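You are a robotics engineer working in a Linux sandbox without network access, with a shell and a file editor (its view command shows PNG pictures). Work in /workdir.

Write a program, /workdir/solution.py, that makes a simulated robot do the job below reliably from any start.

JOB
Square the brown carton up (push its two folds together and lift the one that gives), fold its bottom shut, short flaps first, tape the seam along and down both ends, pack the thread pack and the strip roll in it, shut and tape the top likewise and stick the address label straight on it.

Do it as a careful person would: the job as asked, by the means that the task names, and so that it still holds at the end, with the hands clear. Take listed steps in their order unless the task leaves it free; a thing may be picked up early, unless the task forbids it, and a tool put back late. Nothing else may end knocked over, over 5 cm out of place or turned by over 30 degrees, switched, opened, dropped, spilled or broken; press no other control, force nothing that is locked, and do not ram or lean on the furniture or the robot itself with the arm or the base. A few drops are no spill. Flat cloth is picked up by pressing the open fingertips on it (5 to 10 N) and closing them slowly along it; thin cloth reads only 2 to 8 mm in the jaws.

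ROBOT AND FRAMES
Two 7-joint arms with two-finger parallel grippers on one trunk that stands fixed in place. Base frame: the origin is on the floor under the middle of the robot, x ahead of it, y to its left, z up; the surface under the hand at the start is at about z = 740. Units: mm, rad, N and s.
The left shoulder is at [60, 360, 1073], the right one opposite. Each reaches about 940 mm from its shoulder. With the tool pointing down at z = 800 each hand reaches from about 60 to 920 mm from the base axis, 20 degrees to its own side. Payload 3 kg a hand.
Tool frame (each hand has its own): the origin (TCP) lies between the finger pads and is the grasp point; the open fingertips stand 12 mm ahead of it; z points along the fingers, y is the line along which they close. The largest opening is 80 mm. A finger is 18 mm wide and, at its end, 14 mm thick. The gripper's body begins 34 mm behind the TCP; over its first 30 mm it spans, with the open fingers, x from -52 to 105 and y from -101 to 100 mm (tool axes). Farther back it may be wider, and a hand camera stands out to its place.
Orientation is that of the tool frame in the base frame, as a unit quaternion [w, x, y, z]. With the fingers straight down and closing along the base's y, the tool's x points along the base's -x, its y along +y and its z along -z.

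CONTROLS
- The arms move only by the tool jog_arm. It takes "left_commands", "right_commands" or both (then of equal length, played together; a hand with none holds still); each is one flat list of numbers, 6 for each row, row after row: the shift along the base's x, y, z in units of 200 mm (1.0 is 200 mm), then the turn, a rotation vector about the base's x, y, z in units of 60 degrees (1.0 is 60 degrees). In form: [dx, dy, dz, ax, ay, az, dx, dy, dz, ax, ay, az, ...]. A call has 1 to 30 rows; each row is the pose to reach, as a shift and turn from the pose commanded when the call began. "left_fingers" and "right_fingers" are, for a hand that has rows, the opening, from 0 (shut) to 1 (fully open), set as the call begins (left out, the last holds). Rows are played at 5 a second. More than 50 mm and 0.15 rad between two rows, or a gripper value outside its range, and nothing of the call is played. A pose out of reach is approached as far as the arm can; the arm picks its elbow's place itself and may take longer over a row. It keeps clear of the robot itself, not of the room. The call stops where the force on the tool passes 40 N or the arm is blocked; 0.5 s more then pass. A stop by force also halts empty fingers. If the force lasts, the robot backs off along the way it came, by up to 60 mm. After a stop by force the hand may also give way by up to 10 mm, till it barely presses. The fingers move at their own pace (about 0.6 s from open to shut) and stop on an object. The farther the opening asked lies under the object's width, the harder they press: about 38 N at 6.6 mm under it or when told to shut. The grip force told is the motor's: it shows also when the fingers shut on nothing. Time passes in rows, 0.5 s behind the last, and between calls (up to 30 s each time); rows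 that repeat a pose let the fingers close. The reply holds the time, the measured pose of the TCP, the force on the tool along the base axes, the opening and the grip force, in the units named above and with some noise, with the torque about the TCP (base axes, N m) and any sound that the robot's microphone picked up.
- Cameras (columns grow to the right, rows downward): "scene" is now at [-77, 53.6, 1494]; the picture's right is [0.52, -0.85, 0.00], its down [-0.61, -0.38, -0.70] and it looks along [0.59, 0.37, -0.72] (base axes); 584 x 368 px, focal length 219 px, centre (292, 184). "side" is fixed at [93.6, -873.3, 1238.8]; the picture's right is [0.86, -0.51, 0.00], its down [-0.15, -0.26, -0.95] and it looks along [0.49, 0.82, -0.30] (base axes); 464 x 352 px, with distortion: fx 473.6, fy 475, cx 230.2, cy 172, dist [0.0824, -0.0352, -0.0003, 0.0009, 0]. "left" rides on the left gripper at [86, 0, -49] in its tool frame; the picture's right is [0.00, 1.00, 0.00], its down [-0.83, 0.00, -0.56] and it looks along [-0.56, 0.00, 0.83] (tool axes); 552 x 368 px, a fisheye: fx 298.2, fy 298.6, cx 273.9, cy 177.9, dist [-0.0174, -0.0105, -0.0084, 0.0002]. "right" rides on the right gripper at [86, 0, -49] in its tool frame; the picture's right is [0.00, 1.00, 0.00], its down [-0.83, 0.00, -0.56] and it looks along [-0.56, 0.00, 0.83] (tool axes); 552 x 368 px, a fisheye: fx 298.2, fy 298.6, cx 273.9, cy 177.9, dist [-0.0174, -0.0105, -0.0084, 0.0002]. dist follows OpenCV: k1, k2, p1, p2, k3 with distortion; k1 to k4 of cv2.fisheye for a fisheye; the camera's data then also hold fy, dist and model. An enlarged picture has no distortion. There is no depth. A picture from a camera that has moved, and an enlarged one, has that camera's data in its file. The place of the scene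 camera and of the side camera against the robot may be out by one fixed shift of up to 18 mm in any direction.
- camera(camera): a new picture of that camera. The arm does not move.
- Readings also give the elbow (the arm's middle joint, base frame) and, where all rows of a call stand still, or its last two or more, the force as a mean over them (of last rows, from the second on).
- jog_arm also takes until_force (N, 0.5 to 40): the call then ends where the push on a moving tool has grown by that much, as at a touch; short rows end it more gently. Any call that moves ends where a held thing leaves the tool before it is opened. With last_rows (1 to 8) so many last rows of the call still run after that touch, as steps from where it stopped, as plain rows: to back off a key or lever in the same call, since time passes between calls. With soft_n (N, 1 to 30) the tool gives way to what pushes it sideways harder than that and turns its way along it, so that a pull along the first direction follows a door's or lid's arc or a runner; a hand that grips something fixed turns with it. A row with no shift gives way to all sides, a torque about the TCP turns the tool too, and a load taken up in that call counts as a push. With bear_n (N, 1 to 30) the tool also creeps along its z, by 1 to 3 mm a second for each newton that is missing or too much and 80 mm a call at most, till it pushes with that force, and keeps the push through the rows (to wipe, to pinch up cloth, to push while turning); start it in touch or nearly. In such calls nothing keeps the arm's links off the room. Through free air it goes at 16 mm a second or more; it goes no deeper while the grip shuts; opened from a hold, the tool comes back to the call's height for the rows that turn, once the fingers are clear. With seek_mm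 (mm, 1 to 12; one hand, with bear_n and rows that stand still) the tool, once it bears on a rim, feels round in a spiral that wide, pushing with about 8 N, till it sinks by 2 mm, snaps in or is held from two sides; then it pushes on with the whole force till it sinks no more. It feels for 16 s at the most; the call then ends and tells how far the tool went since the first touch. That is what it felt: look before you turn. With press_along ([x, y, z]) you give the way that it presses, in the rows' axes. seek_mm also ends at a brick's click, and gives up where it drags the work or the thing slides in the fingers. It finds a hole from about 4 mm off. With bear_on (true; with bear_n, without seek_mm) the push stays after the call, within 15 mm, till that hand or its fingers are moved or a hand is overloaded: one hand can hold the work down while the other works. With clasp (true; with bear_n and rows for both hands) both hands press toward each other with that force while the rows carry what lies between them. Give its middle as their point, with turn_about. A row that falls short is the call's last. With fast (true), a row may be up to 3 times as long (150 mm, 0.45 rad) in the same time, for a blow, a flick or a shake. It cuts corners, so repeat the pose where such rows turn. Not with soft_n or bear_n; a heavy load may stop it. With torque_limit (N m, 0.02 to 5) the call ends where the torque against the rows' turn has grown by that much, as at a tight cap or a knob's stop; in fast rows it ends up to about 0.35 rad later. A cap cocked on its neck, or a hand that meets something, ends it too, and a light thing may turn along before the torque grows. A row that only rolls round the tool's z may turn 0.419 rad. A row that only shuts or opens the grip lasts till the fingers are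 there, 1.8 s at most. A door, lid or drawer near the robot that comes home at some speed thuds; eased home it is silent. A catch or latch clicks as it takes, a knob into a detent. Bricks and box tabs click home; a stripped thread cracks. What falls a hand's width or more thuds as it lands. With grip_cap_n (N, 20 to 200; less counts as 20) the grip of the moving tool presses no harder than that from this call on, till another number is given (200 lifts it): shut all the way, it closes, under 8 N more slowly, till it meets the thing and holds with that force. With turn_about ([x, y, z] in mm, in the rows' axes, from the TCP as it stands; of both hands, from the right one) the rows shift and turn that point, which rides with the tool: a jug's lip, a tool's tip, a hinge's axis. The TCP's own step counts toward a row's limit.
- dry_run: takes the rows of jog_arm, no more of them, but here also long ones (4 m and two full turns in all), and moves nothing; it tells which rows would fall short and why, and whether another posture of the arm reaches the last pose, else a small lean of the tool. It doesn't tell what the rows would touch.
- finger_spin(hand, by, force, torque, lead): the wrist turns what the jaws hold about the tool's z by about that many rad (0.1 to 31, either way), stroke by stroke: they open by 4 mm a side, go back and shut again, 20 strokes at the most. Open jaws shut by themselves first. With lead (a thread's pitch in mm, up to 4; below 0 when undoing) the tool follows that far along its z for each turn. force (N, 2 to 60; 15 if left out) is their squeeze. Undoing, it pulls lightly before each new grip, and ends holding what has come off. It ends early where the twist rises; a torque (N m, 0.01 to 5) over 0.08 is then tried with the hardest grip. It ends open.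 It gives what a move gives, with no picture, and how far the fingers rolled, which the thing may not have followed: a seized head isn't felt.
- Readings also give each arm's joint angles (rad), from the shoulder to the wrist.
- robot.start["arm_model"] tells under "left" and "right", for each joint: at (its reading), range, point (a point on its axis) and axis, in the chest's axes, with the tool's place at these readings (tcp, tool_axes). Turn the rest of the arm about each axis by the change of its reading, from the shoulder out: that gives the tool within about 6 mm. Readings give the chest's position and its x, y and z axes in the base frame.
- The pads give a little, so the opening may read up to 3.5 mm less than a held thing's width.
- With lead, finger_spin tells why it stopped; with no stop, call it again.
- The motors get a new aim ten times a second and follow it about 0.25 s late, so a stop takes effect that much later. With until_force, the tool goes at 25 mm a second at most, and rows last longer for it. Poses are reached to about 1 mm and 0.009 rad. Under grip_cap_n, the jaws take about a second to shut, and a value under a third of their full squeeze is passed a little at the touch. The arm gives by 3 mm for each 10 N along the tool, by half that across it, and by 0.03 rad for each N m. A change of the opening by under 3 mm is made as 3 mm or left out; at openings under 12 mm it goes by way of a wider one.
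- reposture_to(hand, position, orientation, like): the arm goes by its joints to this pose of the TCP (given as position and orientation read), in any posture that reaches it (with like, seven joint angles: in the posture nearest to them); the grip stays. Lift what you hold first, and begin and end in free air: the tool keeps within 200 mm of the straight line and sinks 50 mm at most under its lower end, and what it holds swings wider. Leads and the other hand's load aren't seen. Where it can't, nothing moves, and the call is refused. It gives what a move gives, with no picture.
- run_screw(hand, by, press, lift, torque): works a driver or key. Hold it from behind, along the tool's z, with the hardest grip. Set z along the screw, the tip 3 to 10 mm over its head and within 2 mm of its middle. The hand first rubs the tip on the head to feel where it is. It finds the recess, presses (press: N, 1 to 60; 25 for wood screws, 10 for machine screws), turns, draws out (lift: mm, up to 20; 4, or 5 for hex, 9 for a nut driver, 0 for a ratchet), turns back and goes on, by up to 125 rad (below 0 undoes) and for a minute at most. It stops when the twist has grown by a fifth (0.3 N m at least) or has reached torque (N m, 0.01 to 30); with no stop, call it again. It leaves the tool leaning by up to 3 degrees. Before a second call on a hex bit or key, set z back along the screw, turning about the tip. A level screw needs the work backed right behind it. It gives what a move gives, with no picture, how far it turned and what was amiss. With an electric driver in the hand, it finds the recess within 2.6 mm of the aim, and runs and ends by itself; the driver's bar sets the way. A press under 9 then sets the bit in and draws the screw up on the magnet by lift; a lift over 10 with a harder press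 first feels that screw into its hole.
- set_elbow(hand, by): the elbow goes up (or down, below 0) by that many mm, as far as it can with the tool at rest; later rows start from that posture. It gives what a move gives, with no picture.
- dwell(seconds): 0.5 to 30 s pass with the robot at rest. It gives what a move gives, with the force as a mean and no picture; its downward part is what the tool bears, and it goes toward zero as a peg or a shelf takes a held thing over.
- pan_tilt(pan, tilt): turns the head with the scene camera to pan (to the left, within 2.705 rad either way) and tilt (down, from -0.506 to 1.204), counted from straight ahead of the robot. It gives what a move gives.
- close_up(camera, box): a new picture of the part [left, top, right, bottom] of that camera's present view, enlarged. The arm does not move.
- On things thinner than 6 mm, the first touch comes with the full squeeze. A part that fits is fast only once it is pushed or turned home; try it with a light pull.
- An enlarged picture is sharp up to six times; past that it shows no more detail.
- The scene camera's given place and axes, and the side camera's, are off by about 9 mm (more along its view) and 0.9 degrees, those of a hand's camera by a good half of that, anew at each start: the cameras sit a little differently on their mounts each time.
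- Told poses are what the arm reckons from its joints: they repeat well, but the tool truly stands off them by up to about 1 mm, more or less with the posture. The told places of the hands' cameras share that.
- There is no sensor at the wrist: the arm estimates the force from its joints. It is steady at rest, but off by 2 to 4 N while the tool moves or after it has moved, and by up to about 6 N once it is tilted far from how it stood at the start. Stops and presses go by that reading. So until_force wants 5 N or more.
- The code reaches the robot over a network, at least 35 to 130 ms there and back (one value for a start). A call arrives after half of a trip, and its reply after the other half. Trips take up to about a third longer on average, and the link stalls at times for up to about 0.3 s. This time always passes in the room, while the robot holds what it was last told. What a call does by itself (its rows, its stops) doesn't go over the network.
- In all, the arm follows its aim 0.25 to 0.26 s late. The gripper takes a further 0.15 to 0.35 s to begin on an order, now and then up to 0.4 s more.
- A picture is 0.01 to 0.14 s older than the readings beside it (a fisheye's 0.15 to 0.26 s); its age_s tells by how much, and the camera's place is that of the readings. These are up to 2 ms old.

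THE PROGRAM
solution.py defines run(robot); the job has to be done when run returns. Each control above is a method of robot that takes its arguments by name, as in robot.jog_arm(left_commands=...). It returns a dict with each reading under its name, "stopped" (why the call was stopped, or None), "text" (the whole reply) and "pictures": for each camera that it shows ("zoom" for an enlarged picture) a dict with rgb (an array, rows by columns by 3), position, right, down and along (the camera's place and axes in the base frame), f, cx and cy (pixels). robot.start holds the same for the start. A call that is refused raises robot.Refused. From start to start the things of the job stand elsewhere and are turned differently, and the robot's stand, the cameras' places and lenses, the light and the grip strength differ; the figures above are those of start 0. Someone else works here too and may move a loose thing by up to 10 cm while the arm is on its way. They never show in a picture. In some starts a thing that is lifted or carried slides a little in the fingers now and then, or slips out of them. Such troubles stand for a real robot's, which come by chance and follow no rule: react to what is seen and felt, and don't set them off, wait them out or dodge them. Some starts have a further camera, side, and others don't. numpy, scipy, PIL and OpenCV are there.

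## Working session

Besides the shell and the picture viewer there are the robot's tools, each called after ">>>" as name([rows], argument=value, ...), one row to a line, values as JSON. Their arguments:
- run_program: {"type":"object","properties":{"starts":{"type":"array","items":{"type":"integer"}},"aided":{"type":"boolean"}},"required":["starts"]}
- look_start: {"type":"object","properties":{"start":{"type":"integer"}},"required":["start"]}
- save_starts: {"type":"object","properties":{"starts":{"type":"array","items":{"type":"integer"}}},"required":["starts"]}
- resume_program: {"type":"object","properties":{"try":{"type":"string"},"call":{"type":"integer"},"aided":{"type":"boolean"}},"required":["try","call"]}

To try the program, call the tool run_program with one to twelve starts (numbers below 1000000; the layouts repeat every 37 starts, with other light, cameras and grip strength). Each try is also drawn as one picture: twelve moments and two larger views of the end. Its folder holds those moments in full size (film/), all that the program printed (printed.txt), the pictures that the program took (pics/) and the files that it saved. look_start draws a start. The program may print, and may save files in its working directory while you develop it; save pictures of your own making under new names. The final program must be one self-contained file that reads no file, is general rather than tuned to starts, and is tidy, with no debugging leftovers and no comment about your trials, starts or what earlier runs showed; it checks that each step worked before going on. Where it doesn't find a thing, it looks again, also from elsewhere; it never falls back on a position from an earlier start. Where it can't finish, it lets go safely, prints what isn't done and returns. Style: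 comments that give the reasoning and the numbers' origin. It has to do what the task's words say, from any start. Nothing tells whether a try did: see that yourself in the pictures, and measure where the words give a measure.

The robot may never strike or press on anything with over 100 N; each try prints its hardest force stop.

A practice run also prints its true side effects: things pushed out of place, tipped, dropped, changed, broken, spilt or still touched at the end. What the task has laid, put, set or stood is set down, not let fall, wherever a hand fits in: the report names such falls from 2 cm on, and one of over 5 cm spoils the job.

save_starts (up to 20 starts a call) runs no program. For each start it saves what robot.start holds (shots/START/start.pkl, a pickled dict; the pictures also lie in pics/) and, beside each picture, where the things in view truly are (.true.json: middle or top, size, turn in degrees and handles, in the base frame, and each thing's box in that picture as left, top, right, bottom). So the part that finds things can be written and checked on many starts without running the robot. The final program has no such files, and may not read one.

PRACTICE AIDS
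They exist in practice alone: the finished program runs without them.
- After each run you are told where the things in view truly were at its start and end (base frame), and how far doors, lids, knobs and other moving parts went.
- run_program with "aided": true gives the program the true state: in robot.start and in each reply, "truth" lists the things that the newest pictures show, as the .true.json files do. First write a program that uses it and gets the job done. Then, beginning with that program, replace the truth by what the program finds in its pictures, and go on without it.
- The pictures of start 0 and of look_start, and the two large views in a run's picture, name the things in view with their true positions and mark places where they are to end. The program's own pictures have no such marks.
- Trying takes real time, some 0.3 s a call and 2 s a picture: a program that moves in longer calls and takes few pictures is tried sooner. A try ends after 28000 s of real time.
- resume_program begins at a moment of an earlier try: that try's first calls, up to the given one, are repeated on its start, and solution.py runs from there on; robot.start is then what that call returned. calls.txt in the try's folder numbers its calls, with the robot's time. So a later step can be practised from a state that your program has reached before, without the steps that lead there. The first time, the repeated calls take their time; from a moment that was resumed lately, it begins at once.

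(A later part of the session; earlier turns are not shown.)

```bash
cd /workdir; wc src/*.py; cat src/c_things.py
```

```text
   68   344  2156 src/a_geom.py
  204  1274  9901 src/b_vision.py
   84   849  5467 src/c_things.py
  262  1859 13676 src/d_arms.py
   41   214  1651 src/e_plan.py
  983  6400 54271 src/f_job.py
 1642 10940 87122 total

# ---------------------------------------------------------------- the things

class Lie:
    """One way in which a thing may lie: its solids (z from the floor), the yaws to try when looking for it,
    and the width that the jaws read when the TCP is at the height `grip`."""

    def __init__(self, solids, yaws, width=None, grip=None, plate=None):
        self.solids, self.yaws, self.width, self.grip, self.plate = solids, yaws, width, grip, plate


class Thing:
    """What to look for: its colour, the hand that looks at it from `back` before and `above` over it, and
    its lies: first the usual one, then any that it may fall into."""

    def __init__(self, name, colour, hand, back, above, *lies):
        self.name, self.colour, self.hand, self.back, self.lies = name, colour, hand, back, lies
        self.solids = lies[0].solids
        self.top = max(s[:, 2].max() for s in self.solids)
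        self.look_height = self.top + above


def gun_lie(roll, pitch, height):
    """The gun's handle, roll, tape and side plate: rolled about the handle, the head raised by `pitch`.
    It is gripped at the handle's middle."""
    tape = vec(*((x, y, z) for x, y in ((118, 50), (168, -45), (189, -37)) for z in (-24, 24)))
    parts = (block((-114, 17), (-11, 11), (-13, 13)), drum(73, 25, 53, (-24, 24)), tape,
             vec((0, 34, -27), (105, 34, -27), (180, -40, -27), (0, -21, -27)))
    *solids, plate = (part @ rot(X, -roll) @ rot(Y, pitch) + (TABLE + height) * Z for part in parts)
    return Lie(solids, ALL_ROUND, 22, TABLE + height - 45 * sin(pitch), plate)


ANY_YAW, ALL_ROUND = range(-90, 90, 5), range(-125, 235, 5)     # the latter as the right wrist can turn
# At yaw 0 the flat carton's folds lie left and right, and its bottom flaps point at the robot. It has
# two layers, each a long wall (200, flaps out to 116) and a short one (140, flaps out to 112).
FLAT = Thing("carton", brown, LEFT, 114, 290, Lie(
    [block((-116, 116), (-170, 30), (749, 752.5)), block((-112, 112), (30, 170), (744, 749)),
     block((-116, 116), (-30, 170), (740, 743.5)), block((-112, 112), (-170, -30), (742, 746))], ANY_YAW))
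# The goods are held by their top 14 mm, as the hand's body doesn't fit into the carton.
PACK = Thing("thread pack", purple, LEFT, 35, 190,
             Lie([block((-52.5, 52.5), (-19, 19), (740, 790))], ANY_YAW, 37, 788),
             Lie([block((-52.5, 52.5), (-25, 25), (740, 778))], ANY_YAW, 49, 777))
# Of the roll, the orange parts beside its paper band.
ROLL = Thing("strip roll", orange, LEFT, 35, 190,
             Lie([drum(0, 0, 26.7, (774, 790))], [0], 52.4, 788),
             Lie([drum(0, 0, 26.7, ends) @ rot(X, 90) + 766.7 * Z for ends in ((-25, -9), (9, 25))], ANY_YAW, 49, 786))
# Of the gun, its red handle and hub, about the place where the handle is gripped.
GUN_REDS = [block((-114, 17), (-10.5, 10.5), (757, 783)), drum(71.5, 26.5, 36.5, (797, 799))]
GUN = Thing("tape gun", red, RIGHT, 60, 220, Lie(GUN_REDS, ANY_YAW, 22, 770), Lie(GUN_REDS, ALL_ROUND, 22, 770))
ON_PLATE, FLIPPED, ON_ROLLER, ON_ROLL = gun_lie(0, 0, 30), gun_lie(180, 4, 25), gun_lie(90, 7, 25), gun_lie(-90, 21, 51)
FALLEN_GUN = Thing("fallen tape gun", red_or_tape, RIGHT, 60, 220, ON_PLATE, FLIPPED, ON_ROLLER, ON_ROLL)
LABEL = Thing("address label", white, LEFT, 50, 170, Lie([block((-57, 57), (-38, 38), (814.5, 815))], range(-60, 61, 5)))
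THINGS = (FLAT, PACK, ROLL, GUN, LABEL)
GUN_BODY = [block((-116, 10), (-11, 11), (740, 781)), drum(69, 26, 57, (740, 798)), block((60, 192), (-52, 0), (740, 798))]
FEEDER = [block((-57, 86), (-60, 60), (740, 815))]

CARD, SLOT = 3.5, 3     # the card's thickness, and what a flap is narrower than its wall on each side
HALF_LONG, HALF_WIDE = 100 + CARD, 70 + CARD      # the squared carton's outside
LONG_HINGE, SHORT_HINGE, FLAP = 46, 42, 70      # hinges from the middle of the walls, and a flap's length
ON_FLAPS, ON_BOTTOM = 856.0, 787.75     # height of that middle, bottom up on open flaps and upright


def opened(angle, upper, lower):
    """The opened carton about its middle, the seam along x, with this angle between its walls and its
    flaps (two short, two long) at those angles: 0 is in line with the wall and 90 is shut."""
    walls, flaps, short_side = [], [], 70 * vec(cos(angle), sin(angle), 0)
    for i, (middle, way, half, hinge) in enumerate(((100 * X, angle - 90, 70, SHORT_HINGE), (-100 * X, angle + 90, 70, SHORT_HINGE),
                                                    (short_side, 90, 100, LONG_HINGE), (-short_side, -90, 100, LONG_HINGE))):
        walls.append(placed(block((0, CARD), (-half, half), (-hinge, hinge)), (*middle[:2], way)))
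        for bend, mirror in ((upper[i], 1), (lower[i], -1)):
            flap = block((-CARD / 2, CARD / 2), (SLOT - half, half - SLOT), (0, FLAP)) @ rot(Y, bend) + vec(CARD / 2, 0, hinge)
            flaps.append(placed(flap * (1, 1, mirror), (*middle[:2], way)))
    return [np.vstack(walls), *flaps]


def standing(middle, place, flaps):
    """The carton on its open top flaps or on its shut bottom, by the height of its middle."""
    return [placed(s + middle * Z, place) for s in opened(90, flaps, [0 if middle == ON_FLAPS else 90] * 4)]


def tube(place, angle):
    """The carton on its front wall, the side walls at this angle to the table."""
    middle = vec(0, -70 * cos(angle), TABLE + CARD + 70 * sin(angle))
    return [placed(s @ vec(-Y, Z, -X) + middle, place) for s in opened(angle, [0] * 4, [0] * 4)]
```

```bash
cd /workdir; cat src/d_arms.py src/e_plan.py
```

```text
# ---------------------------------------------------------------- moving

def mirrored(pose):
    """The right hand's twin of a pose of the left hand."""
    flip = np.diag([1.0, -1.0, 1.0])
    return flip @ pose[0], flip @ pose[1] @ flip


def pair(pose):
    return {LEFT: pose, RIGHT: mirrored(pose)}


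class Arms:
    """The robot's controls in terms of poses: (position, rotation matrix), either of which may be None
    to keep it. With `at`, poses are given in the axes of a thing that stands at that place."""

    def __init__(self, robot):
        self.robot, self.now, self.heard = robot, dict(robot.start), ""
        self.aim = {hand: self.pose(hand) for hand, _ in SIDES}

    def call(self, name, **arguments):
        reply = getattr(self.robot, name)(**arguments)
        self.now.update(reply)
        self.heard += "".join(line for line in reply["text"].splitlines() if line.startswith("heard"))
        return reply

    def pose(self, hand):
        w, x, y, z = self.now[hand + "_orientation"]
        return vec(*self.now[hand + "_position"]), Rotation.from_quat([x, y, z, w]).as_matrix()

    def opening(self, hand):
        return self.now[hand + "_opening"]

    def force(self, hand):
        return vec(*self.now[hand + "_force"])

    @staticmethod
    def absolute(pose, at, last):
        return (last[0] if pose[0] is None else placed(pose[0], at),
                last[1] if pose[1] is None else rot(Z, at[2]) @ pose[1])

    def move(self, *waypoints, at=(0, 0, 0), step=40, turn=8, hold=0, fingers=None, **options):
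        """Moves straight through the waypoints ({hand: pose}) by at most `step` and `turn` a row, and
        waits `hold` rows. True if a touch that was asked for ended it."""
        hands = [hand for hand, _ in SIDES if any(hand in w for w in waypoints)]
        rows = [{hand: self.aim[hand] for hand in hands}]
        for waypoint in waypoints:
            ways = {}
            for hand, (p, r) in rows[-1].items():
                to_p, to_r = self.absolute(waypoint.get(hand, (None, None)), at, (p, r))
                ways[hand] = p, r, to_p - p, Rotation.from_matrix(to_r @ r.T).as_rotvec()
            count = max(1, int(np.ceil(max(max(np.linalg.norm(shift) / step, np.degrees(np.linalg.norm(spin)) / turn)
                                           for _, _, shift, spin in ways.values()) - 1e-6)))
            rows += [{hand: (p + shift * k, Rotation.from_rotvec(spin * k).as_matrix() @ r)
                      for hand, (p, r, shift, spin) in ways.items()} for k in np.arange(1, count + 1) / count]
        rows = rows[1:] + rows[-1:] * hold
        if fingers is not None:
            options.update({hand + "_fingers": min(fingers / 80, 1) for hand in hands})
        for part in np.array_split(np.array(rows), np.ceil(len(rows) / 30)):
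            for hand in hands:
                p0, r0 = self.aim[hand]
                options[hand + "_commands"] = [float(v) for p, r in (row[hand] for row in part) for v in (
                    *(p - p0) / 200, *Rotation.from_matrix(r @ r0.T).as_rotvec() / (np.pi / 3))]
            reply = self.call("jog_arm", **options)
            self.aim.update(part[-1])
            if reply["stopped"]:
                self.aim = {hand: self.pose(hand) for hand, _ in SIDES}
                if "as much as was asked" in reply["stopped"]:
                    return True
                raise Trouble(reply["stopped"])
            for hand in hands:
                if "out of reach" in reply["text"] and np.linalg.norm(self.pose(hand)[0] - self.aim[hand][0]) > 5:
                    self.aim[hand] = self.pose(hand)
                    raise Trouble(f"the {hand} hand doesn't reach its pose")
        return False

    def go(self, hand, *poses, **options):
        return self.move(*({hand: pose} for pose in poses), **options)

    def shift(self, hands, by, **options):
        return self.move({hand: (self.aim[hand][0] + by, None) for hand in hands}, **options)

    def rise(self, hands, height):
        ways = {hand: (vec(*self.aim[hand][0][:2], height), None) for hand in hands if self.aim[hand][0][2] < height - 1}
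        if ways:
            self.move(ways)

    def grip(self, hand, opening, **options):
        self.go(hand, (None, None), fingers=opening, hold=4, **options)
        return self.opening(hand)

    def tuck(self):
        """Raises the left elbow, which brings it in, away from the wall."""
        if self.now["left_elbow"][1] > 320:
            self.call("set_elbow", hand=LEFT, by=150)

    def solve(self, hand, pose, like):
        """The joint angles for this pose that Newton's method reaches from those in `like`."""
        model, angles = self.now["arm_model"][hand], vec(*like)
        for _ in range(25):
            turn, origin, points, axes = np.eye(3), vec(*self.now["chest position"]), [], []
            for point, axis, change in zip(model["point"], model["axis"], angles - model["at"]):
                points.append(turn @ point + origin)
                axes.append(turn @ axis)
                spin = rot(axis, np.degrees(change))
                origin, turn = origin + turn @ (point - spin @ point), turn @ spin
            tcp = turn @ model["tcp"] + origin
            miss = np.r_[(pose[0] - tcp) / 1000, Rotation.from_matrix(pose[1] @ model["tool_axes"] @ turn.T).as_rotvec()]
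            slopes = np.hstack([np.cross(axes, tcp - points) / 1000, axes]).T
            step = slopes.T @ np.linalg.solve(slopes @ slopes.T + 1e-4 * np.eye(6), miss)
            angles = np.clip(angles + step / max(1, np.abs(step).max() / 0.4), *np.transpose(model["range"]))
        return angles.tolist()

    def swing(self, hand, pose, like, at=(0, 0, 0)):
        """Goes by the joints. The posture is given exactly, which leaves the arm no choice of elbow."""
        position, turn = pose = self.absolute(pose, at, self.aim[hand])
        x, y, z, w = Rotation.from_matrix(turn).as_quat().tolist()
        reply = self.call("reposture_to", hand=hand, position=position.tolist(), orientation=[w, x, y, z],
                          like=self.solve(hand, pose, like))
        self.aim[hand] = pose
        if reply["stopped"]:
            self.aim = {hand: self.pose(hand) for hand, _ in SIDES}
            raise Trouble(reply["stopped"])

    def hover(self, hand, position, yaw=0):
        """Swings to there with the fingers down. Straight moves that turn the hand, or that raise the upper arm
        through the vertical, carry the elbow outward, and the wall is near. So the shoulder stays square,
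        or turns inward where the upper arm leans ahead (from 560 out at z = 1040, nearer when lower)."""
        side = dict(SIDES)[hand]
        across, ahead = 360 - side * position[1], position[0] - 60
        inward = np.arctan2(across, ahead)
        shoulder = max(inward + 0.2, 0) * (np.hypot(across, ahead) > 560 + 0.7 * (position[2] - 1040))
        try:
            self.swing(hand, (position, down(yaw)), [shoulder, 0, inward - shoulder, 2.2, 0, 1, inward + side * np.radians(yaw)])
        except self.robot.Refused:      # a swing needs more room beside the other arm than a straight move
            self.go(hand, (position, down(yaw)))


# Postures (the same numbers serve either arm). All keep the elbow in, as there is a wall on the left.
PUSHING = [0.1, -0.12, -0.1, 2.71, 0.6, 0.65, -2.1]
CLASPING = [0.18, 0.3, 0.01, 2.6, 1.97, 1.18, -0.59]
TIPPING = [0.14, 0.44, -0.03, 2.5, 2.0, 1.5, -1.4]
FOLDING = [0.1, 0.4, 0.0, 2.4, 1.6, 1.3, 0.3]
TAPING = [0.45, 1.0, -0.4, 1.3, 2.0, 1.57, 1.4]
PEELING = [-0.06, 0.64, 0.33, 1.9, -2.04, 0.69, 0.45]


# ---------------------------------------------------------------- poses of the hands at the carton
# A fingertip ends 12 beyond the TCP and is 18 wide, hence the 12s and 9s.

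def from_hinge(across, height):
    """A point of the carton's cross-section while it is pushed open, from the left hinge of its bottom wall."""
    return vec(0, 100 - across, TABLE + 3.5 + height)


def pusher(angle, press, lift, lean):
    """The left hand against the foot of the left wall, leaning away so that the wall misses its body."""
    finger, side = vec(sin(lean), -cos(lean)), vec(cos(lean), sin(lean))
    height = -2.5 + 12 * cos(lean) + 9 * sin(lean)
    tip, body = vec(0, height) + 9 * side + 12 * finger, vec(0, height) + 50 * side - 45 * finger
    by_tip = -tip[0] - 3.5 * sin(angle) - np.tan(np.radians(lean)) * min(tip[1], 0)
    by_body = (vec(-sin(angle), cos(angle)) @ body - 3.5) / sin(angle)
    return from_hinge(min(by_tip, by_body) + press, height + lift), rot(X, -lean) @ down(-90)


def lifter(angle, press, lift=0):
    """The right hand with the edge of its fingertips in the groove of the right fold, which rises as the
    carton opens. Flat, it must push on the upper layer alone: a push on the lower one holds the carton shut."""
    lean = np.interp(angle, (10, 50), (25, 0))
    edge = vec(200, lift + np.interp(angle, (10, 30), (1.3, 0))) + (140 - press) * vec(cos(angle), sin(angle))
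    tcp = edge + 12 * vec(sin(lean), cos(lean)) + 9 * vec(cos(lean), -sin(lean))
    return from_hinge(*tcp), rot(X, lean) @ down(90)


def bender(angle, press, gap):
    """The right hand astride that fold, 50 open: one fingertip on the top wall, one at the side wall."""
    square, lean = min(angle, 90), np.interp(angle, (100, 125), (15, 0))
    height = 140 * sin(square) + 3.5 + gap - 50 * sin(15)
    fold = vec(200 + 140 * cos(square) + 3.5 * sin(square), 140 * sin(square) - 3.5 * cos(square))
    across = max(fold[0] - (fold[1] - height) * np.tan(np.radians(15)), 200 + (3.5 + height * cos(square)) / sin(square))
    upper = (vec(across - press, height) + 50 * vec(-cos(15), sin(15))
             + 140 * vec(cos(angle) - cos(square), sin(angle) - sin(square)))
    tcp = upper - 25 * vec(-cos(lean), sin(lean)) + 12 * vec(sin(lean), cos(lean))
    return from_hinge(*tcp), rot(X, lean) @ down()


def slanted(out, height, slant):
    """Both hands from the sides, fingertips at this place, `slant` off the vertical, cameras on top."""
    turn = rot(X, -slant) @ down(90)
    return pair((vec(0, out, height) - 12 * turn[:, 2], turn))


def at_long_flaps(middle, out, up, slant):
    return slanted(71.75 + out, middle + LONG_HINGE + up, slant)


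def spreading(angle):
    """Fingertips (out, up from the hinge), slanted by 45, that bend a long flap outward by this angle:
    first the finger's side leads the flap's edge, then its tip takes over, 50 from the hinge."""
    along, normal = vec(sin(angle), cos(angle)), vec(-cos(angle), sin(angle))
    if angle < 45:
        return (FLAP * along + 1.75 * normal - np.interp(angle, (0, 45), (13, 20)) * vec(sin(45), cos(45))
                - 9 * vec(cos(45), -sin(45)))
    return 50 * along + (1.75 + 9 * cos(angle - 45)) * normal


def folding(angle, reach=50):
    """Fingertips, slanted by 70, that hold a long flap at this angle from outside."""
    along, normal = vec(-sin(angle), cos(angle)), vec(cos(angle), sin(angle))
    if angle < -70:
        return FLAP * along + 1.75 * normal - (FLAP - reach) * vec(sin(70), cos(70)) + 9 * vec(cos(70), -sin(70))
    return reach * along + (1.75 + 9 * abs(cos(angle + 70))) * normal


def peeling(skew):
    """Fingers that dip by 38 towards the label's end, `skew` off its length, closing on its faces."""
    ahead, up = rot(Y, 38) @ X, rot(Y, 38) @ Z
    finger = rot(up, skew) @ ahead
    return np.column_stack([np.cross(up, finger), up, finger])


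GUN_GRIP = 6                # the gun is gripped as near its heavy head as the roll leaves room for a finger
ROLLER = (172.0, 37.5)      # its roller from that grip: along the handle, and across it
GUN_SPOT = (500, -250)      # right of the work place, with room for the gun to turn all round
GUN_TILT = 35               # held level, its weight would swivel it between the pads of a weak grip


def gun_tilted(place, tilt=GUN_TILT, lift=30):
    """The hand's pose that raises the gun's tail, its head being `lift` over the table."""
    return placed(vec(130 * (1 - cos(tilt)), 0, 770 + lift + 170 * sin(tilt)), place), down(place[2]) @ rot(Y, tilt)


def gun_lifting(place):
    """The table bears the head till the gun is tilted. The arm reaches that pose only up to x = 690."""
    near = vec(min(place[0], 650), *place[1:])
    return [*(gun_tilted(place + k * (near - place), k * GUN_TILT, 3) for k in np.linspace(0, 1, 5)), gun_tilted(near)]


def gun_route(start, end):
    """Poses that bring the lifted gun from before one place to before another. It is heavy enough to knock
    things over if it falls, so its head stays low, and it turns only at its spot."""
    turning = [(*GUN_SPOT, yaw) for yaw in np.linspace(start[2], end[2], 4)]
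    return [gun_tilted(place) for place in ((GUN_SPOT[0], *start[1:]), *turning, (GUN_SPOT[0], *end[1:]))]


GUN_RISING = [gun_tilted((*GUN_SPOT, -90), tilt) for tilt in np.linspace(GUN_TILT, 90, 5)]      # till it hangs


def roller_in_hand(length, seat):
    return rot(Y, seat[0]) @ -vec(length, ROLLER[1], 0) + seat[1] * Z


def gun_pose(roller, lean, length=ROLLER[0], seat=(0, 0), force=np.zeros(3)):
    """The right hand's pose that puts the gun's roller there, level, the handle leaning towards the robot by
    `lean`. Arm and grip give by 0.3 mm/N and 0.04 rad/N m, so the pose lies deeper by what `force` takes."""
    handle = vec(sin(lean), 0, -cos(lean))
    turn = np.column_stack([-handle, np.cross(-Y, handle), Y]) @ rot(Y, -seat[0])
    lever = turn @ roller_in_hand(length, seat)
    return (roller - lever - 0.3 * force,
            Rotation.from_rotvec(-0.04 * np.cross(lever, force) / 1000).as_matrix() @ turn)


# ---------------------------------------------------------------- room on the table

PITCH = 4
CELLS = grid((200, 1000), (-520, 700), PITCH)


def footprint(solids, places):
    mask = np.zeros(CELLS.shape[:2], np.uint8)
    for place in places:
        for solid in solids:
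            corners = np.rint((placed(solid, place)[:, :2] - CELLS[0, 0]) / PITCH).astype(np.int32)
            cv2.fillConvexPoly(mask, cv2.convexHull(corners[:, ::-1].copy()), 1)
    return mask > 0


def distance(mask):
    return PITCH * cv2.distanceTransform(np.uint8(~mask), cv2.DIST_L2, 5).clip(0, 1000)


def along(route):
    return [a + (b - a) * k for a, b in zip(route, route[1:]) for k in np.linspace(0, 1, 12)]


def drag_route(start, goal, obstacles):
    """Slide first, round a corner that keeps the flat carton clear of the obstacles, then turn."""
    room, unturned = distance(obstacles), vec(*goal[:2], start[2])

    def merit(corner):
        gaps = [min(room[footprint(FLAT.solids, [p])].min(), 30) for p in along([start, corner, unturned])]
        return np.mean(gaps) + 3 * min(gaps) - (np.linalg.norm(corner - start) + np.linalg.norm(unturned - corner)) / 100

    corners = [start + (unturned - start) * (a, b, 0) for a, b in ((0.5, 0.5), (0.6, 0.1), (1, 0), (0.1, 0.6), (0, 1))]
    return [start, max(corners, key=merit), unturned, goal]


def hand_solids(opening):
    """Seen from above at yaw 0: the open fingers, and the body with its camera."""
    return ([block((-9, 9), (side * opening / 2, side * (opening / 2 + 20)), (0,)) for side in (1, -1)],
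            [block((-31, 31), (-101, 101), (0,)), block((-105, 52), (-20, 20), (0,))])
```

```bash
cd /workdir; sed -n 1,420p src/f_job.py
```

```text
# ---------------------------------------------------------------- the job

BOTH = (LEFT, RIGHT)
GOODS = (PACK, ROLL)
LEFT_YAWS = range(-180, 91, 15)     # as the left wrist can turn
PLAY = 18       # the jaws open this much wider than the thing
GUN_READY = gun_pose(vec(100, -250, 980), -25)      # upright beside the work place
FINGER_ROOM = block((-24, 24), (-55, 55), (0,))


class Job:
    def __init__(self, robot):
        self.arms = Arms(robot)
        self.cameras = {name: Camera() for name in ("scene", *BOTH)}
        self.where = {}         # thing: where it was last seen
        self.lie = {thing: thing.lies[0] for thing in THINGS}
        self.fallen = {FALLEN_GUN}      # things that have slipped out, and so may lie otherwise
        self.held = {}          # hand: thing
        self.bench = None       # the work place
        self.carton = None      # the opened carton's place
        self.wall = None        # y of the wall on the left
        self.packed = None      # where in the carton the last packed thing lies
        self.home = {}          # thing: its place, and the hand's position and yaw, to put it back

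    def steps(self):
        return [("draw the flat carton to the work place", self.lay_out),
                ("square the carton up", self.square_up),
                ("stand it bottom up", self.stand_up),
                ("fold the bottom's short flaps", self.fold_bottom_ends),
                ("fold the bottom's long flaps", self.fold_bottom_sides),
                ("tape the bottom", lambda: self.seal(ON_FLAPS)),
                ("turn the carton upright", self.turn_over),
                ("spread the top's long flaps", self.spread),
                ("pack the thread pack", lambda: self.pack(PACK)),
                ("pack the strip roll", lambda: self.pack(ROLL)),
                ("fold the top shut", self.fold_top),
                ("tape the top", lambda: self.seal(ON_BOTTOM)),
                ("stick the label on", self.label)]

    # ------------------------------------------------------------ finding things

    def view(self, name):
        self.arms.call("dwell", seconds=0.5)        # a picture may be 0.26 s old
        picture = self.arms.call("camera", camera=name)["pictures"][name]
        return View(picture, self.cameras[name], self.arms.opening(name) if name in BOTH else None)

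    def lift_clear(self, hands):
        """Up to where a swing passes over all that is on the table."""
        self.arms.rise(hands, 860 if self.carton is None else 975)

    def rest(self, hands=BOTH):
        """Out of the other hand's way, and of the head's view of the table."""
        self.lift_clear(hands)
        for hand in hands:
            self.arms.hover(hand, vec(400, 360 * dict(SIDES)[hand], 1080))

    def lies(self, thing):
        return thing.lies if thing in self.fallen else thing.lies[:1]

    def outline_of(self, thing):
        return footprint(self.lie[thing].solids, [self.where[thing]])

    def survey(self, things, again=False):
        """Rough places from the head, whose mount may put them 60 mm out; asked again, from the hands too."""
        self.arms.call("pan_tilt", pan=0.1 * again, tilt=0.85)
        self.rest()
        views = [self.view("scene")]
        if again:
            self.arms.move(pair((vec(560, 280, 1180), down())))
            views += [self.view(hand) for hand in BOTH]
        for thing in things:
            middle, reach = ((660, 190), (340, 340)) if thing.hand == LEFT else ((620, -280), (380, 230))
            if again and thing is FALLEN_GUN:       # it may lie anywhere about the carton
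                middle, reach = (600, -80), (400, 430)
            place, mark = max((search(v, thing.colour, lie.solids, vec(*middle), vec(*reach), lie.yaws, lie.plate)
                               for v in views for lie in self.lies(thing)), key=lambda found: found[1])
            if mark > 0.3:
                self.where[thing] = place
            dbg(self, "survey", thing.name, place, mark)

    def spot(self, thing, reach=130):
        """The thing's place in a new picture of its hand, near where it was last seen, or None."""
        view = self.view(thing.hand)

        def match(lie):
            place = self.where[thing]
            for span in (reach, 20) if reach else ():
                place, mark = search(view, thing.colour, lie.solids, place, span, lie.yaws, lie.plate)
                if mark < 0.25:
                    return -1, None, lie
            if lie.plate is None:
                place, mark = fit([view], thing.colour, rigid(lie.solids), place, (20, 20, 10), (10, 6, 4, 4))
            return mark, place, lie

        share, place, lie = max(map(match, self.lies(thing) if reach else [self.lie[thing]]), key=lambda found: found[0])
        if share < (0.4 if view.camera.mount.any() else 0):        # till the mount is known, no outline fits well
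            return None
        self.lie[thing] = lie
        if thing is FLAT:
            # The slots between the upper layer's flaps, 30 left of the middle, tell which way round it lies.
            slots = [block(np.r_[-105:-55:5, 60:110:5], (y - 6, y - 3, y, y + 3, y + 6), (750,)) for y in (30, -30)]
            light = [sample(view.light, view.pixels(placed(s, place))[None]).reshape(-1, 5) for s in slots]
            depth = [np.mean(rows.max(1) - rows.min(1)) for rows in light]
            place[2] = wrap(place[2] + 180 * (depth[1] > depth[0]) + 45) - 45
        self.where[thing] = place
        return place

    def find(self, thing):
        """Looks at the thing from above till it is seen in the middle of the hand's picture."""
        for attempt in range(8):
            if thing not in self.where:
                self.survey([thing], again=attempt > 1)
                continue
            guess = self.where[thing]
            self.lift_clear([thing.hand])
            self.arms.hover(thing.hand, vec(min(guess[0] - thing.back, 780), guess[1], thing.look_height))
            self.arms.grip(thing.hand, 80)
            place = self.spot(thing)
            if place is None:
                del self.where[thing]
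            elif np.linalg.norm((place - guess)[:2]) < 35:
                return place
        raise Trouble(f"the {thing.name} isn't to be seen")

    def still_at(self, thing, place, tolerance):
        seen = self.spot(thing, reach=0)
        return seen is not None and np.linalg.norm((seen - place)[:2]) < tolerance

    def overview(self):
        """Looks over the table from high up. Gives its bare cells, and where its front edge and the wall are."""
        self.lift_clear([LEFT])
        self.arms.hover(LEFT, vec(380, 250, 1230))
        view = self.view(LEFT)
        red, blue, light, seen = view.from_above(
            np.dstack([view.red, view.blue, view.light, view.usable]), CELLS, TABLE).transpose(2, 0, 1)
        xs, ys, seen = CELLS[:, 0, 0], CELLS[0, :, 1], seen > 0.99
        # Shadows on the table are down to -0.45 in light and -0.12 in blue; the floor is darker still.
        bare = seen & (np.abs(red) < 0.12) & (np.abs(blue) < 0.19) & (light > -0.65) & (light < 0.33)
        floor = (seen & (light < -0.7))[:, np.abs(ys - 100) < 150].mean(1) > 0.6
        # The wall is less blue than the table, and dark at its foot.
        across = np.median((blue + 0.3 * light)[np.abs(xs - 600) < 200], axis=0)
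        fall = (across[:-3] - across[3:]) * (ys[:-3] > 480)
        return cv2.medianBlur(np.uint8(bare), 3) > 0, xs[floor & (xs < 400)].max(initial=0), ys[fall.argmax() + 1]

    def calibrate(self, flat):
        """Each hand sees the flat carton from three sides; only the true mounts make all six views agree."""
        views = []
        for hand, side in SIDES:
            self.arms.grip(hand, 80)
            for yaw in (0, -50 * side, -100 * side):
                self.arms.hover(hand, placed(vec(-FLAT.back, 0, FLAT.look_height), (*flat[:2], yaw)), yaw)
                views.append(self.view(hand))
            self.rest([hand])

        def shape(numbers):
            self.cameras[LEFT].mount, self.cameras[RIGHT].mount = numbers[3:9], numbers[9:]
            return rigid(FLAT.solids)(numbers[:3])

        before = np.r_[flat, self.cameras[LEFT].mount, self.cameras[RIGHT].mount]
        numbers, share = fit(views, brown, shape, before, (15, 15, 4, *(5, 5, 10, 0.6, 0.6, 0.6) * 2))
        shape(numbers if share > 0.6 else before)
        if share > 0.6:
            self.where[FLAT] = numbers[:3]
        return share > 0.6

    def measure(self, top, shape, guess, doubt):
        """Both hands look at the carton from either side, and its place is fitted along with the further
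        numbers of shape(place, numbers), which are returned."""
        poses = pair((vec(0, 114, top + 230), down(-90)))
        self.arms.rise(BOTH, top + 130)
        for hand, side in SIDES:
            self.arms.hover(hand, placed(poses[hand][0] + 40 * side * Y, (*self.carton[:2], 0)), -90 * side)
        for attempt in range(2):
            self.arms.move(poses, at=(*self.carton[:2], 25 * attempt), fingers=80)
            views, place = [self.view(hand) for hand in BOTH], self.carton
            if attempt:     # it isn't where it was left
                place, _ = search(views[0], brown, shape((0, 0, 0), guess), place, 120, place[2] + np.arange(-30, 31, 5))
            numbers, share = fit(views, card, lambda n: shape(n[:3], n[3:]), (*place, *guess), (15, 15, 8, *doubt))
            if share > 0.6:
                self.carton = numbers[:3]
                return numbers[3:]
        raise Trouble("the carton doesn't look as it should")

    def measure_flaps(self, middle, short, long, hidden=False):
        """The angles of the two short and the two long flaps on top, which should be about as given."""
        return self.measure(middle + LONG_HINGE + FLAP, lambda place, flaps: standing(middle, place, flaps),
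                            (short, short, long, long), (1, 1, 15, 15) if hidden else (15,) * 4)

    def measure_shut(self, middle):
        self.measure(middle + LONG_HINGE + FLAP, lambda place, _: standing(middle, place, [90] * 4), (), ())

    # ------------------------------------------------------------ picking and placing

    def room(self, thing):
        """Each cell's distance from what is in the way of the fingers, and of the hand's body."""
        low = footprint(FEEDER, [self.where[LABEL]]) if LABEL in self.where else footprint([], [])
        for other in GOODS:
            if other is not thing and other in self.where:
                low |= self.outline_of(other)
        high = CELLS[..., 1] > self.wall
        if self.carton is not None:
            high |= footprint([block((-108, 108), (-135, 135), (0,))], [self.carton])
        return distance(low), distance(high)

    def roomiest(self, thing, spots, opening):
        """Of these places (x, y, yaw) for the left hand, the one with most room, and whether it fits there."""
        def gaps(spot):
            return [min(room[footprint(part, [spot])].min(), enough) for room, part, enough in parts]

        parts = list(zip(self.room(thing), hand_solids(opening), (12, 20)))
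        best = max(spots, key=lambda spot: sum(gaps(spot)) - abs(spot[2] + 15) / 40)
        return best, min(gaps(best)) > 0

    def grip_on(self, thing, place):
        """The hand's place for gripping it, and whether there is room for that."""
        lie = self.lie[thing]
        if thing is GUN:
            return (*placed(GUN_GRIP * X, place)[:2], place[2]), True
        yaws = [yaw for yaw in place[2] + np.arange(-360, 361, 180) if -185 < yaw < 95] if len(lie.yaws) > 1 else LEFT_YAWS
        # The pack is gripped 15 off its middle, so that it reaches under the far short flap.
        return self.roomiest(thing, [(*placed(-15 * (thing is PACK) * X, (*place[:2], yaw))[:2], yaw) for yaw in yaws],
                             lie.width + PLAY)

    def draw_out(self, thing, place):
        """It has been moved too near something else, so the shut fingers press on it with 7 N and draw it away."""
        arms, solids, room = self.arms, self.lie[thing].solids, np.minimum(*self.room(thing))
        goal = max((place + 40 * vec(cos(a), sin(a), 0) for a in range(0, 360, 30)),
                   key=lambda p: room[footprint(solids, [p])].min())
        (x, y, yaw), _ = self.roomiest(thing, [(*place[:2], yaw) for yaw in LEFT_YAWS], 0)
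        height = max(s[:, 2].max() for s in solids) + 9.5
        arms.hover(LEFT, vec(x, y, height + 180), yaw)
        arms.go(LEFT, (vec(x, y, height + 25), None), fingers=0)
        arms.go(LEFT, (vec(x, y, height), None), (vec(*goal[:2], height), None), step=5)
        self.where[thing] = goal

    def take(self, thing):
        """Picks it up and holds it just over the table. It may be moved while the hand is on its way, so
        the hand looks again just over it, and the jaws must read the right width."""
        arms, hand = self.arms, thing.hand
        for attempt in range(8):
            if thing is GUN and GUN in self.fallen:
                self.right_gun()
            place = self.find(thing)
            (x, y, yaw), fits = self.grip_on(thing, place)
            if not fits and attempt < 4:
                dbg(self, "DRAW", thing.name, place)
                self.draw_out(thing, place)
                continue
            position, width = vec(x, y, self.lie[thing].grip), self.lie[thing].width
            arms.hover(hand, position + 190 * Z, yaw)
            arms.go(hand, (position + 55 * Z, None), fingers=width + PLAY)
            if not self.still_at(thing, place, 6 + attempt / 2):
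                continue
            if arms.go(hand, (position, None), step=8, until_force=10):
                continue
            # The goods are light and soft; the gun needs all the grip there is.
            if abs(arms.grip(hand, 0, grip_cap_n=200 if thing is GUN else 20) - width) < 3:
                self.held[hand] = thing
                if thing is not GUN or GUN not in self.home:
                    self.home[thing] = place, position, yaw
                if self.lift_gun(vec(x, y, yaw)) if thing is GUN else self.carry(hand, (position + 25 * Z, None), step=12):
                    return place, position, yaw
            arms.grip(hand, 80)
        raise Trouble(f"the {thing.name} can't be picked up")

    def lift_gun(self, place):
        """A gun that has fallen beside the carton goes high over that to its spot."""
        if placed(np.vstack(GUN_BODY), place)[:, 1].max() < -100:
            return self.carry(RIGHT, *gun_lifting(place), step=12, turn=4)
        spot = self.where[GUN] = vec(*GUN_SPOT, place[2])
        return self.carry(RIGHT, gun_tilted(place, 0, 230), gun_tilted(spot, 0, 230), gun_tilted(spot), step=25)

    def keeps(self, hand, motion):
        """Moves with the held thing. False if it has slipped out."""
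        thing = self.held[hand]
        least = self.lie[thing].width - 6
        try:
            motion()
        except Trouble:
            if self.arms.grip(hand, 0) > least:
                raise
        if self.arms.opening(hand) > least:
            return True
        del self.held[hand]
        self.fallen.add(thing)
        self.where[thing] = vec(*self.arms.pose(hand)[0][:2], 0)
        return False

    def carry(self, hand, *poses, **options):
        return self.keeps(hand, lambda: self.arms.go(hand, *poses, **options))

    def carry_over(self, hand, position, yaw):
        return self.keeps(hand, lambda: self.arms.hover(hand, position, yaw))

    def set_down(self, hand):
        """Lowers the held thing onto the table and lets go. False if it slipped out before."""
        arms, lie = self.arms, self.lie[self.held[hand]]
        x, y, z = arms.aim[hand][0]
        done = (self.carry(hand, (vec(x, y, min(z, lie.grip + 20)), None), step=25)
                and self.carry(hand, (vec(x, y, lie.grip - 2), None), step=4, until_force=6))
        if done:
            del self.held[hand]
            arms.grip(hand, lie.width + PLAY)
        arms.rise([hand], lie.grip + 60)
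        return done

    def put_back(self, hand):
        """Brings the held thing to where it came from, picking it up again if it slips out on the way."""
        thing = self.held[hand]
        for _ in range(4):
            place, position, yaw = self.home[thing]
            if thing is GUN:
                over = (self.carry(hand, *gun_route(self.where[GUN], (*position[:2], yaw)), step=30)
                        and self.carry(hand, *gun_lifting(vec(*position[:2], yaw))[::-1], step=12, turn=4))
            else:
                over = (self.carry(hand, (vec(*self.arms.aim[hand][0][:2], 990), None), step=25)
                        and self.carry_over(hand, position + 200 * Z, yaw))
            if over and self.set_down(hand):
                self.where[thing] = place
                return
            self.take(thing)
        raise Trouble(f"the {thing.name} keeps slipping out")

    def clear(self, zones):
        """Sets goods that lie in the first of the zones aside, out of all the zones if there is room."""
        moved = False
        for thing in GOODS:
            for _ in range(3):
                if not (self.outline_of(thing) & zones[0]).any():
                    break
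                target = self.free_place(thing, self.overview()[0], zones)
                if target is None:
                    break
                place, position, yaw = self.take(thing)
                spin = wrap(target[2] + 45, 180) - 45 - yaw
                end = placed(position - vec(*place[:2], 0), (*target[:2], spin))
                if self.carry(LEFT, (position + 190 * Z, None), step=25) and self.carry_over(LEFT, end + 190 * Z, yaw + spin):
                    self.set_down(LEFT)
                    self.where[thing] = vec(*target[:2], wrap(place[2] + spin, 180))
                self.find(thing)
                moved = True
        return moved

    def free_place(self, thing, bare, zones):
        """The nearest bare place out of the zones, with room for the fingers around it."""
        here = self.where[thing]
        taken = ~(bare | (distance(self.outline_of(thing)) < 30)) | footprint(FEEDER, [self.where[LABEL]])
        for other in GOODS:
            if other is not thing:
                taken |= self.outline_of(other) | footprint([FINGER_ROOM], [self.where[other]])
        for count in range(len(zones), 0, -1):
            options = []
            for yaw in (0, -45, 45, -90):
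                own = footprint(self.lie[thing].solids, [(*CELLS[20, 20], yaw)])[:41, :41]
                gripped = own | footprint([FINGER_ROOM], [(*CELLS[20, 20], yaw)])[:41, :41]
                blocked = (cv2.dilate(np.uint8(distance(taken) < 12), np.uint8(gripped))
                           | cv2.dilate(np.uint8(distance(np.any(zones[:count], axis=0)) < 8), np.uint8(own))) > 0
                blocked |= (CELLS[..., 1] > self.wall - 125) | (CELLS[..., 1] < self.bench[1]) | (CELLS[..., 0] > 820)
                cost = np.linalg.norm(CELLS - here[:2], axis=2) + abs(yaw) / 3 + 1e6 * blocked
                if not blocked.all():
                    options.append((cost.min(), (*CELLS[np.unravel_index(cost.argmin(), cost.shape)], yaw)))
            if options:
                return vec(*min(options)[1])
        return None

    # ------------------------------------------------------------ the flat carton

    def lay_out(self):
        """Draws the flat carton to where both hands get all round it, moving goods that are in the way."""
        arms = self.arms
        self.survey(THINGS)
        for hand in BOTH:
            self.view(hand)     # from rest a hand sees mostly table, which gives its camera's tint
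        if not any(self.calibrate(self.find(FLAT)) for _ in range(3)):
            raise Trouble("the hands' pictures of the flat carton don't agree")
        _, edge, self.wall = self.overview()
        dbg(self, "edge", edge, "wall", self.wall)
        # Near enough for both hands to get behind the carton, and all of it on the table. Flat, it is laid
        # 45 further left, which leaves the right hand room beside its wider flat shape.
        self.bench = vec(max(450, edge + 125), 60, 0)
        goal = self.bench + (0, 45, 0)
        # Where the left hand works low down, and where the carton's flaps would be in the way of picking.
        work = footprint([block((-300, 125), (-300, 310), (0,)), block((-300, 45), (0, 400), (0,)),
                          block((-300, 175), (-300, 180), (0,))], [self.bench])
        gun = self.find(GUN)
        self.rest([RIGHT])
        obstacles = footprint(GUN_BODY, [gun]) | footprint(FEEDER, [self.find(LABEL)])
        for thing in GOODS:
            self.find(thing)
        for _ in range(14):
            flat = self.find(FLAT)
            if np.linalg.norm((flat - goal)[:2]) < 10 and abs(flat[2]) < 3:
                self.clear([work])
                if self.calibrate(flat):
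                    return
                continue
            route = drag_route(flat, goal, obstacles)
            if self.clear([distance(footprint(FLAT.solids, along(route))) < 12, work]):
                flat = route[0] = self.find(FLAT)
            # The wrists turn along with it, so at most by 40 degrees a stroke.
            self.drag(route[:3] + [vec(*goal[:2], flat[2] - np.clip(flat[2], -40, 40))])
        raise Trouble("the flat carton doesn't follow the fingers")

    def drag(self, route):
        """Both hands aim 5 into the flat carton, which is some 12 N each, and draw it along the route."""
        arms, twist = self.arms, route[0][2] + (route[-1][2] - route[0][2]) / 2

        def pressing(place, height):
            poses = pair((vec(0, 70, height), down(-90)))
            return {hand: arms.absolute(pose, (*place[:2], place[2] - twist), None) for hand, pose in poses.items()}

        for hand, side in SIDES:
            arms.hover(hand, pressing(route[0], 1000)[hand][0] + 80 * side * Y, route[0][2] - twist - 90 * side)
        arms.move(pressing(route[0], 900), pressing(route[0], 780), fingers=50)
        arms.move(pressing(route[0], 769), step=6)
        arms.move(pressing(route[0], 759), step=2)      # slowly: the table under it doesn't give
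        for start, end in zip(route, route[1:]):
            change = end - start
            count = int(np.ceil(max(np.linalg.norm(change[:2]) / 80, abs(change[2]) / 14)))
```

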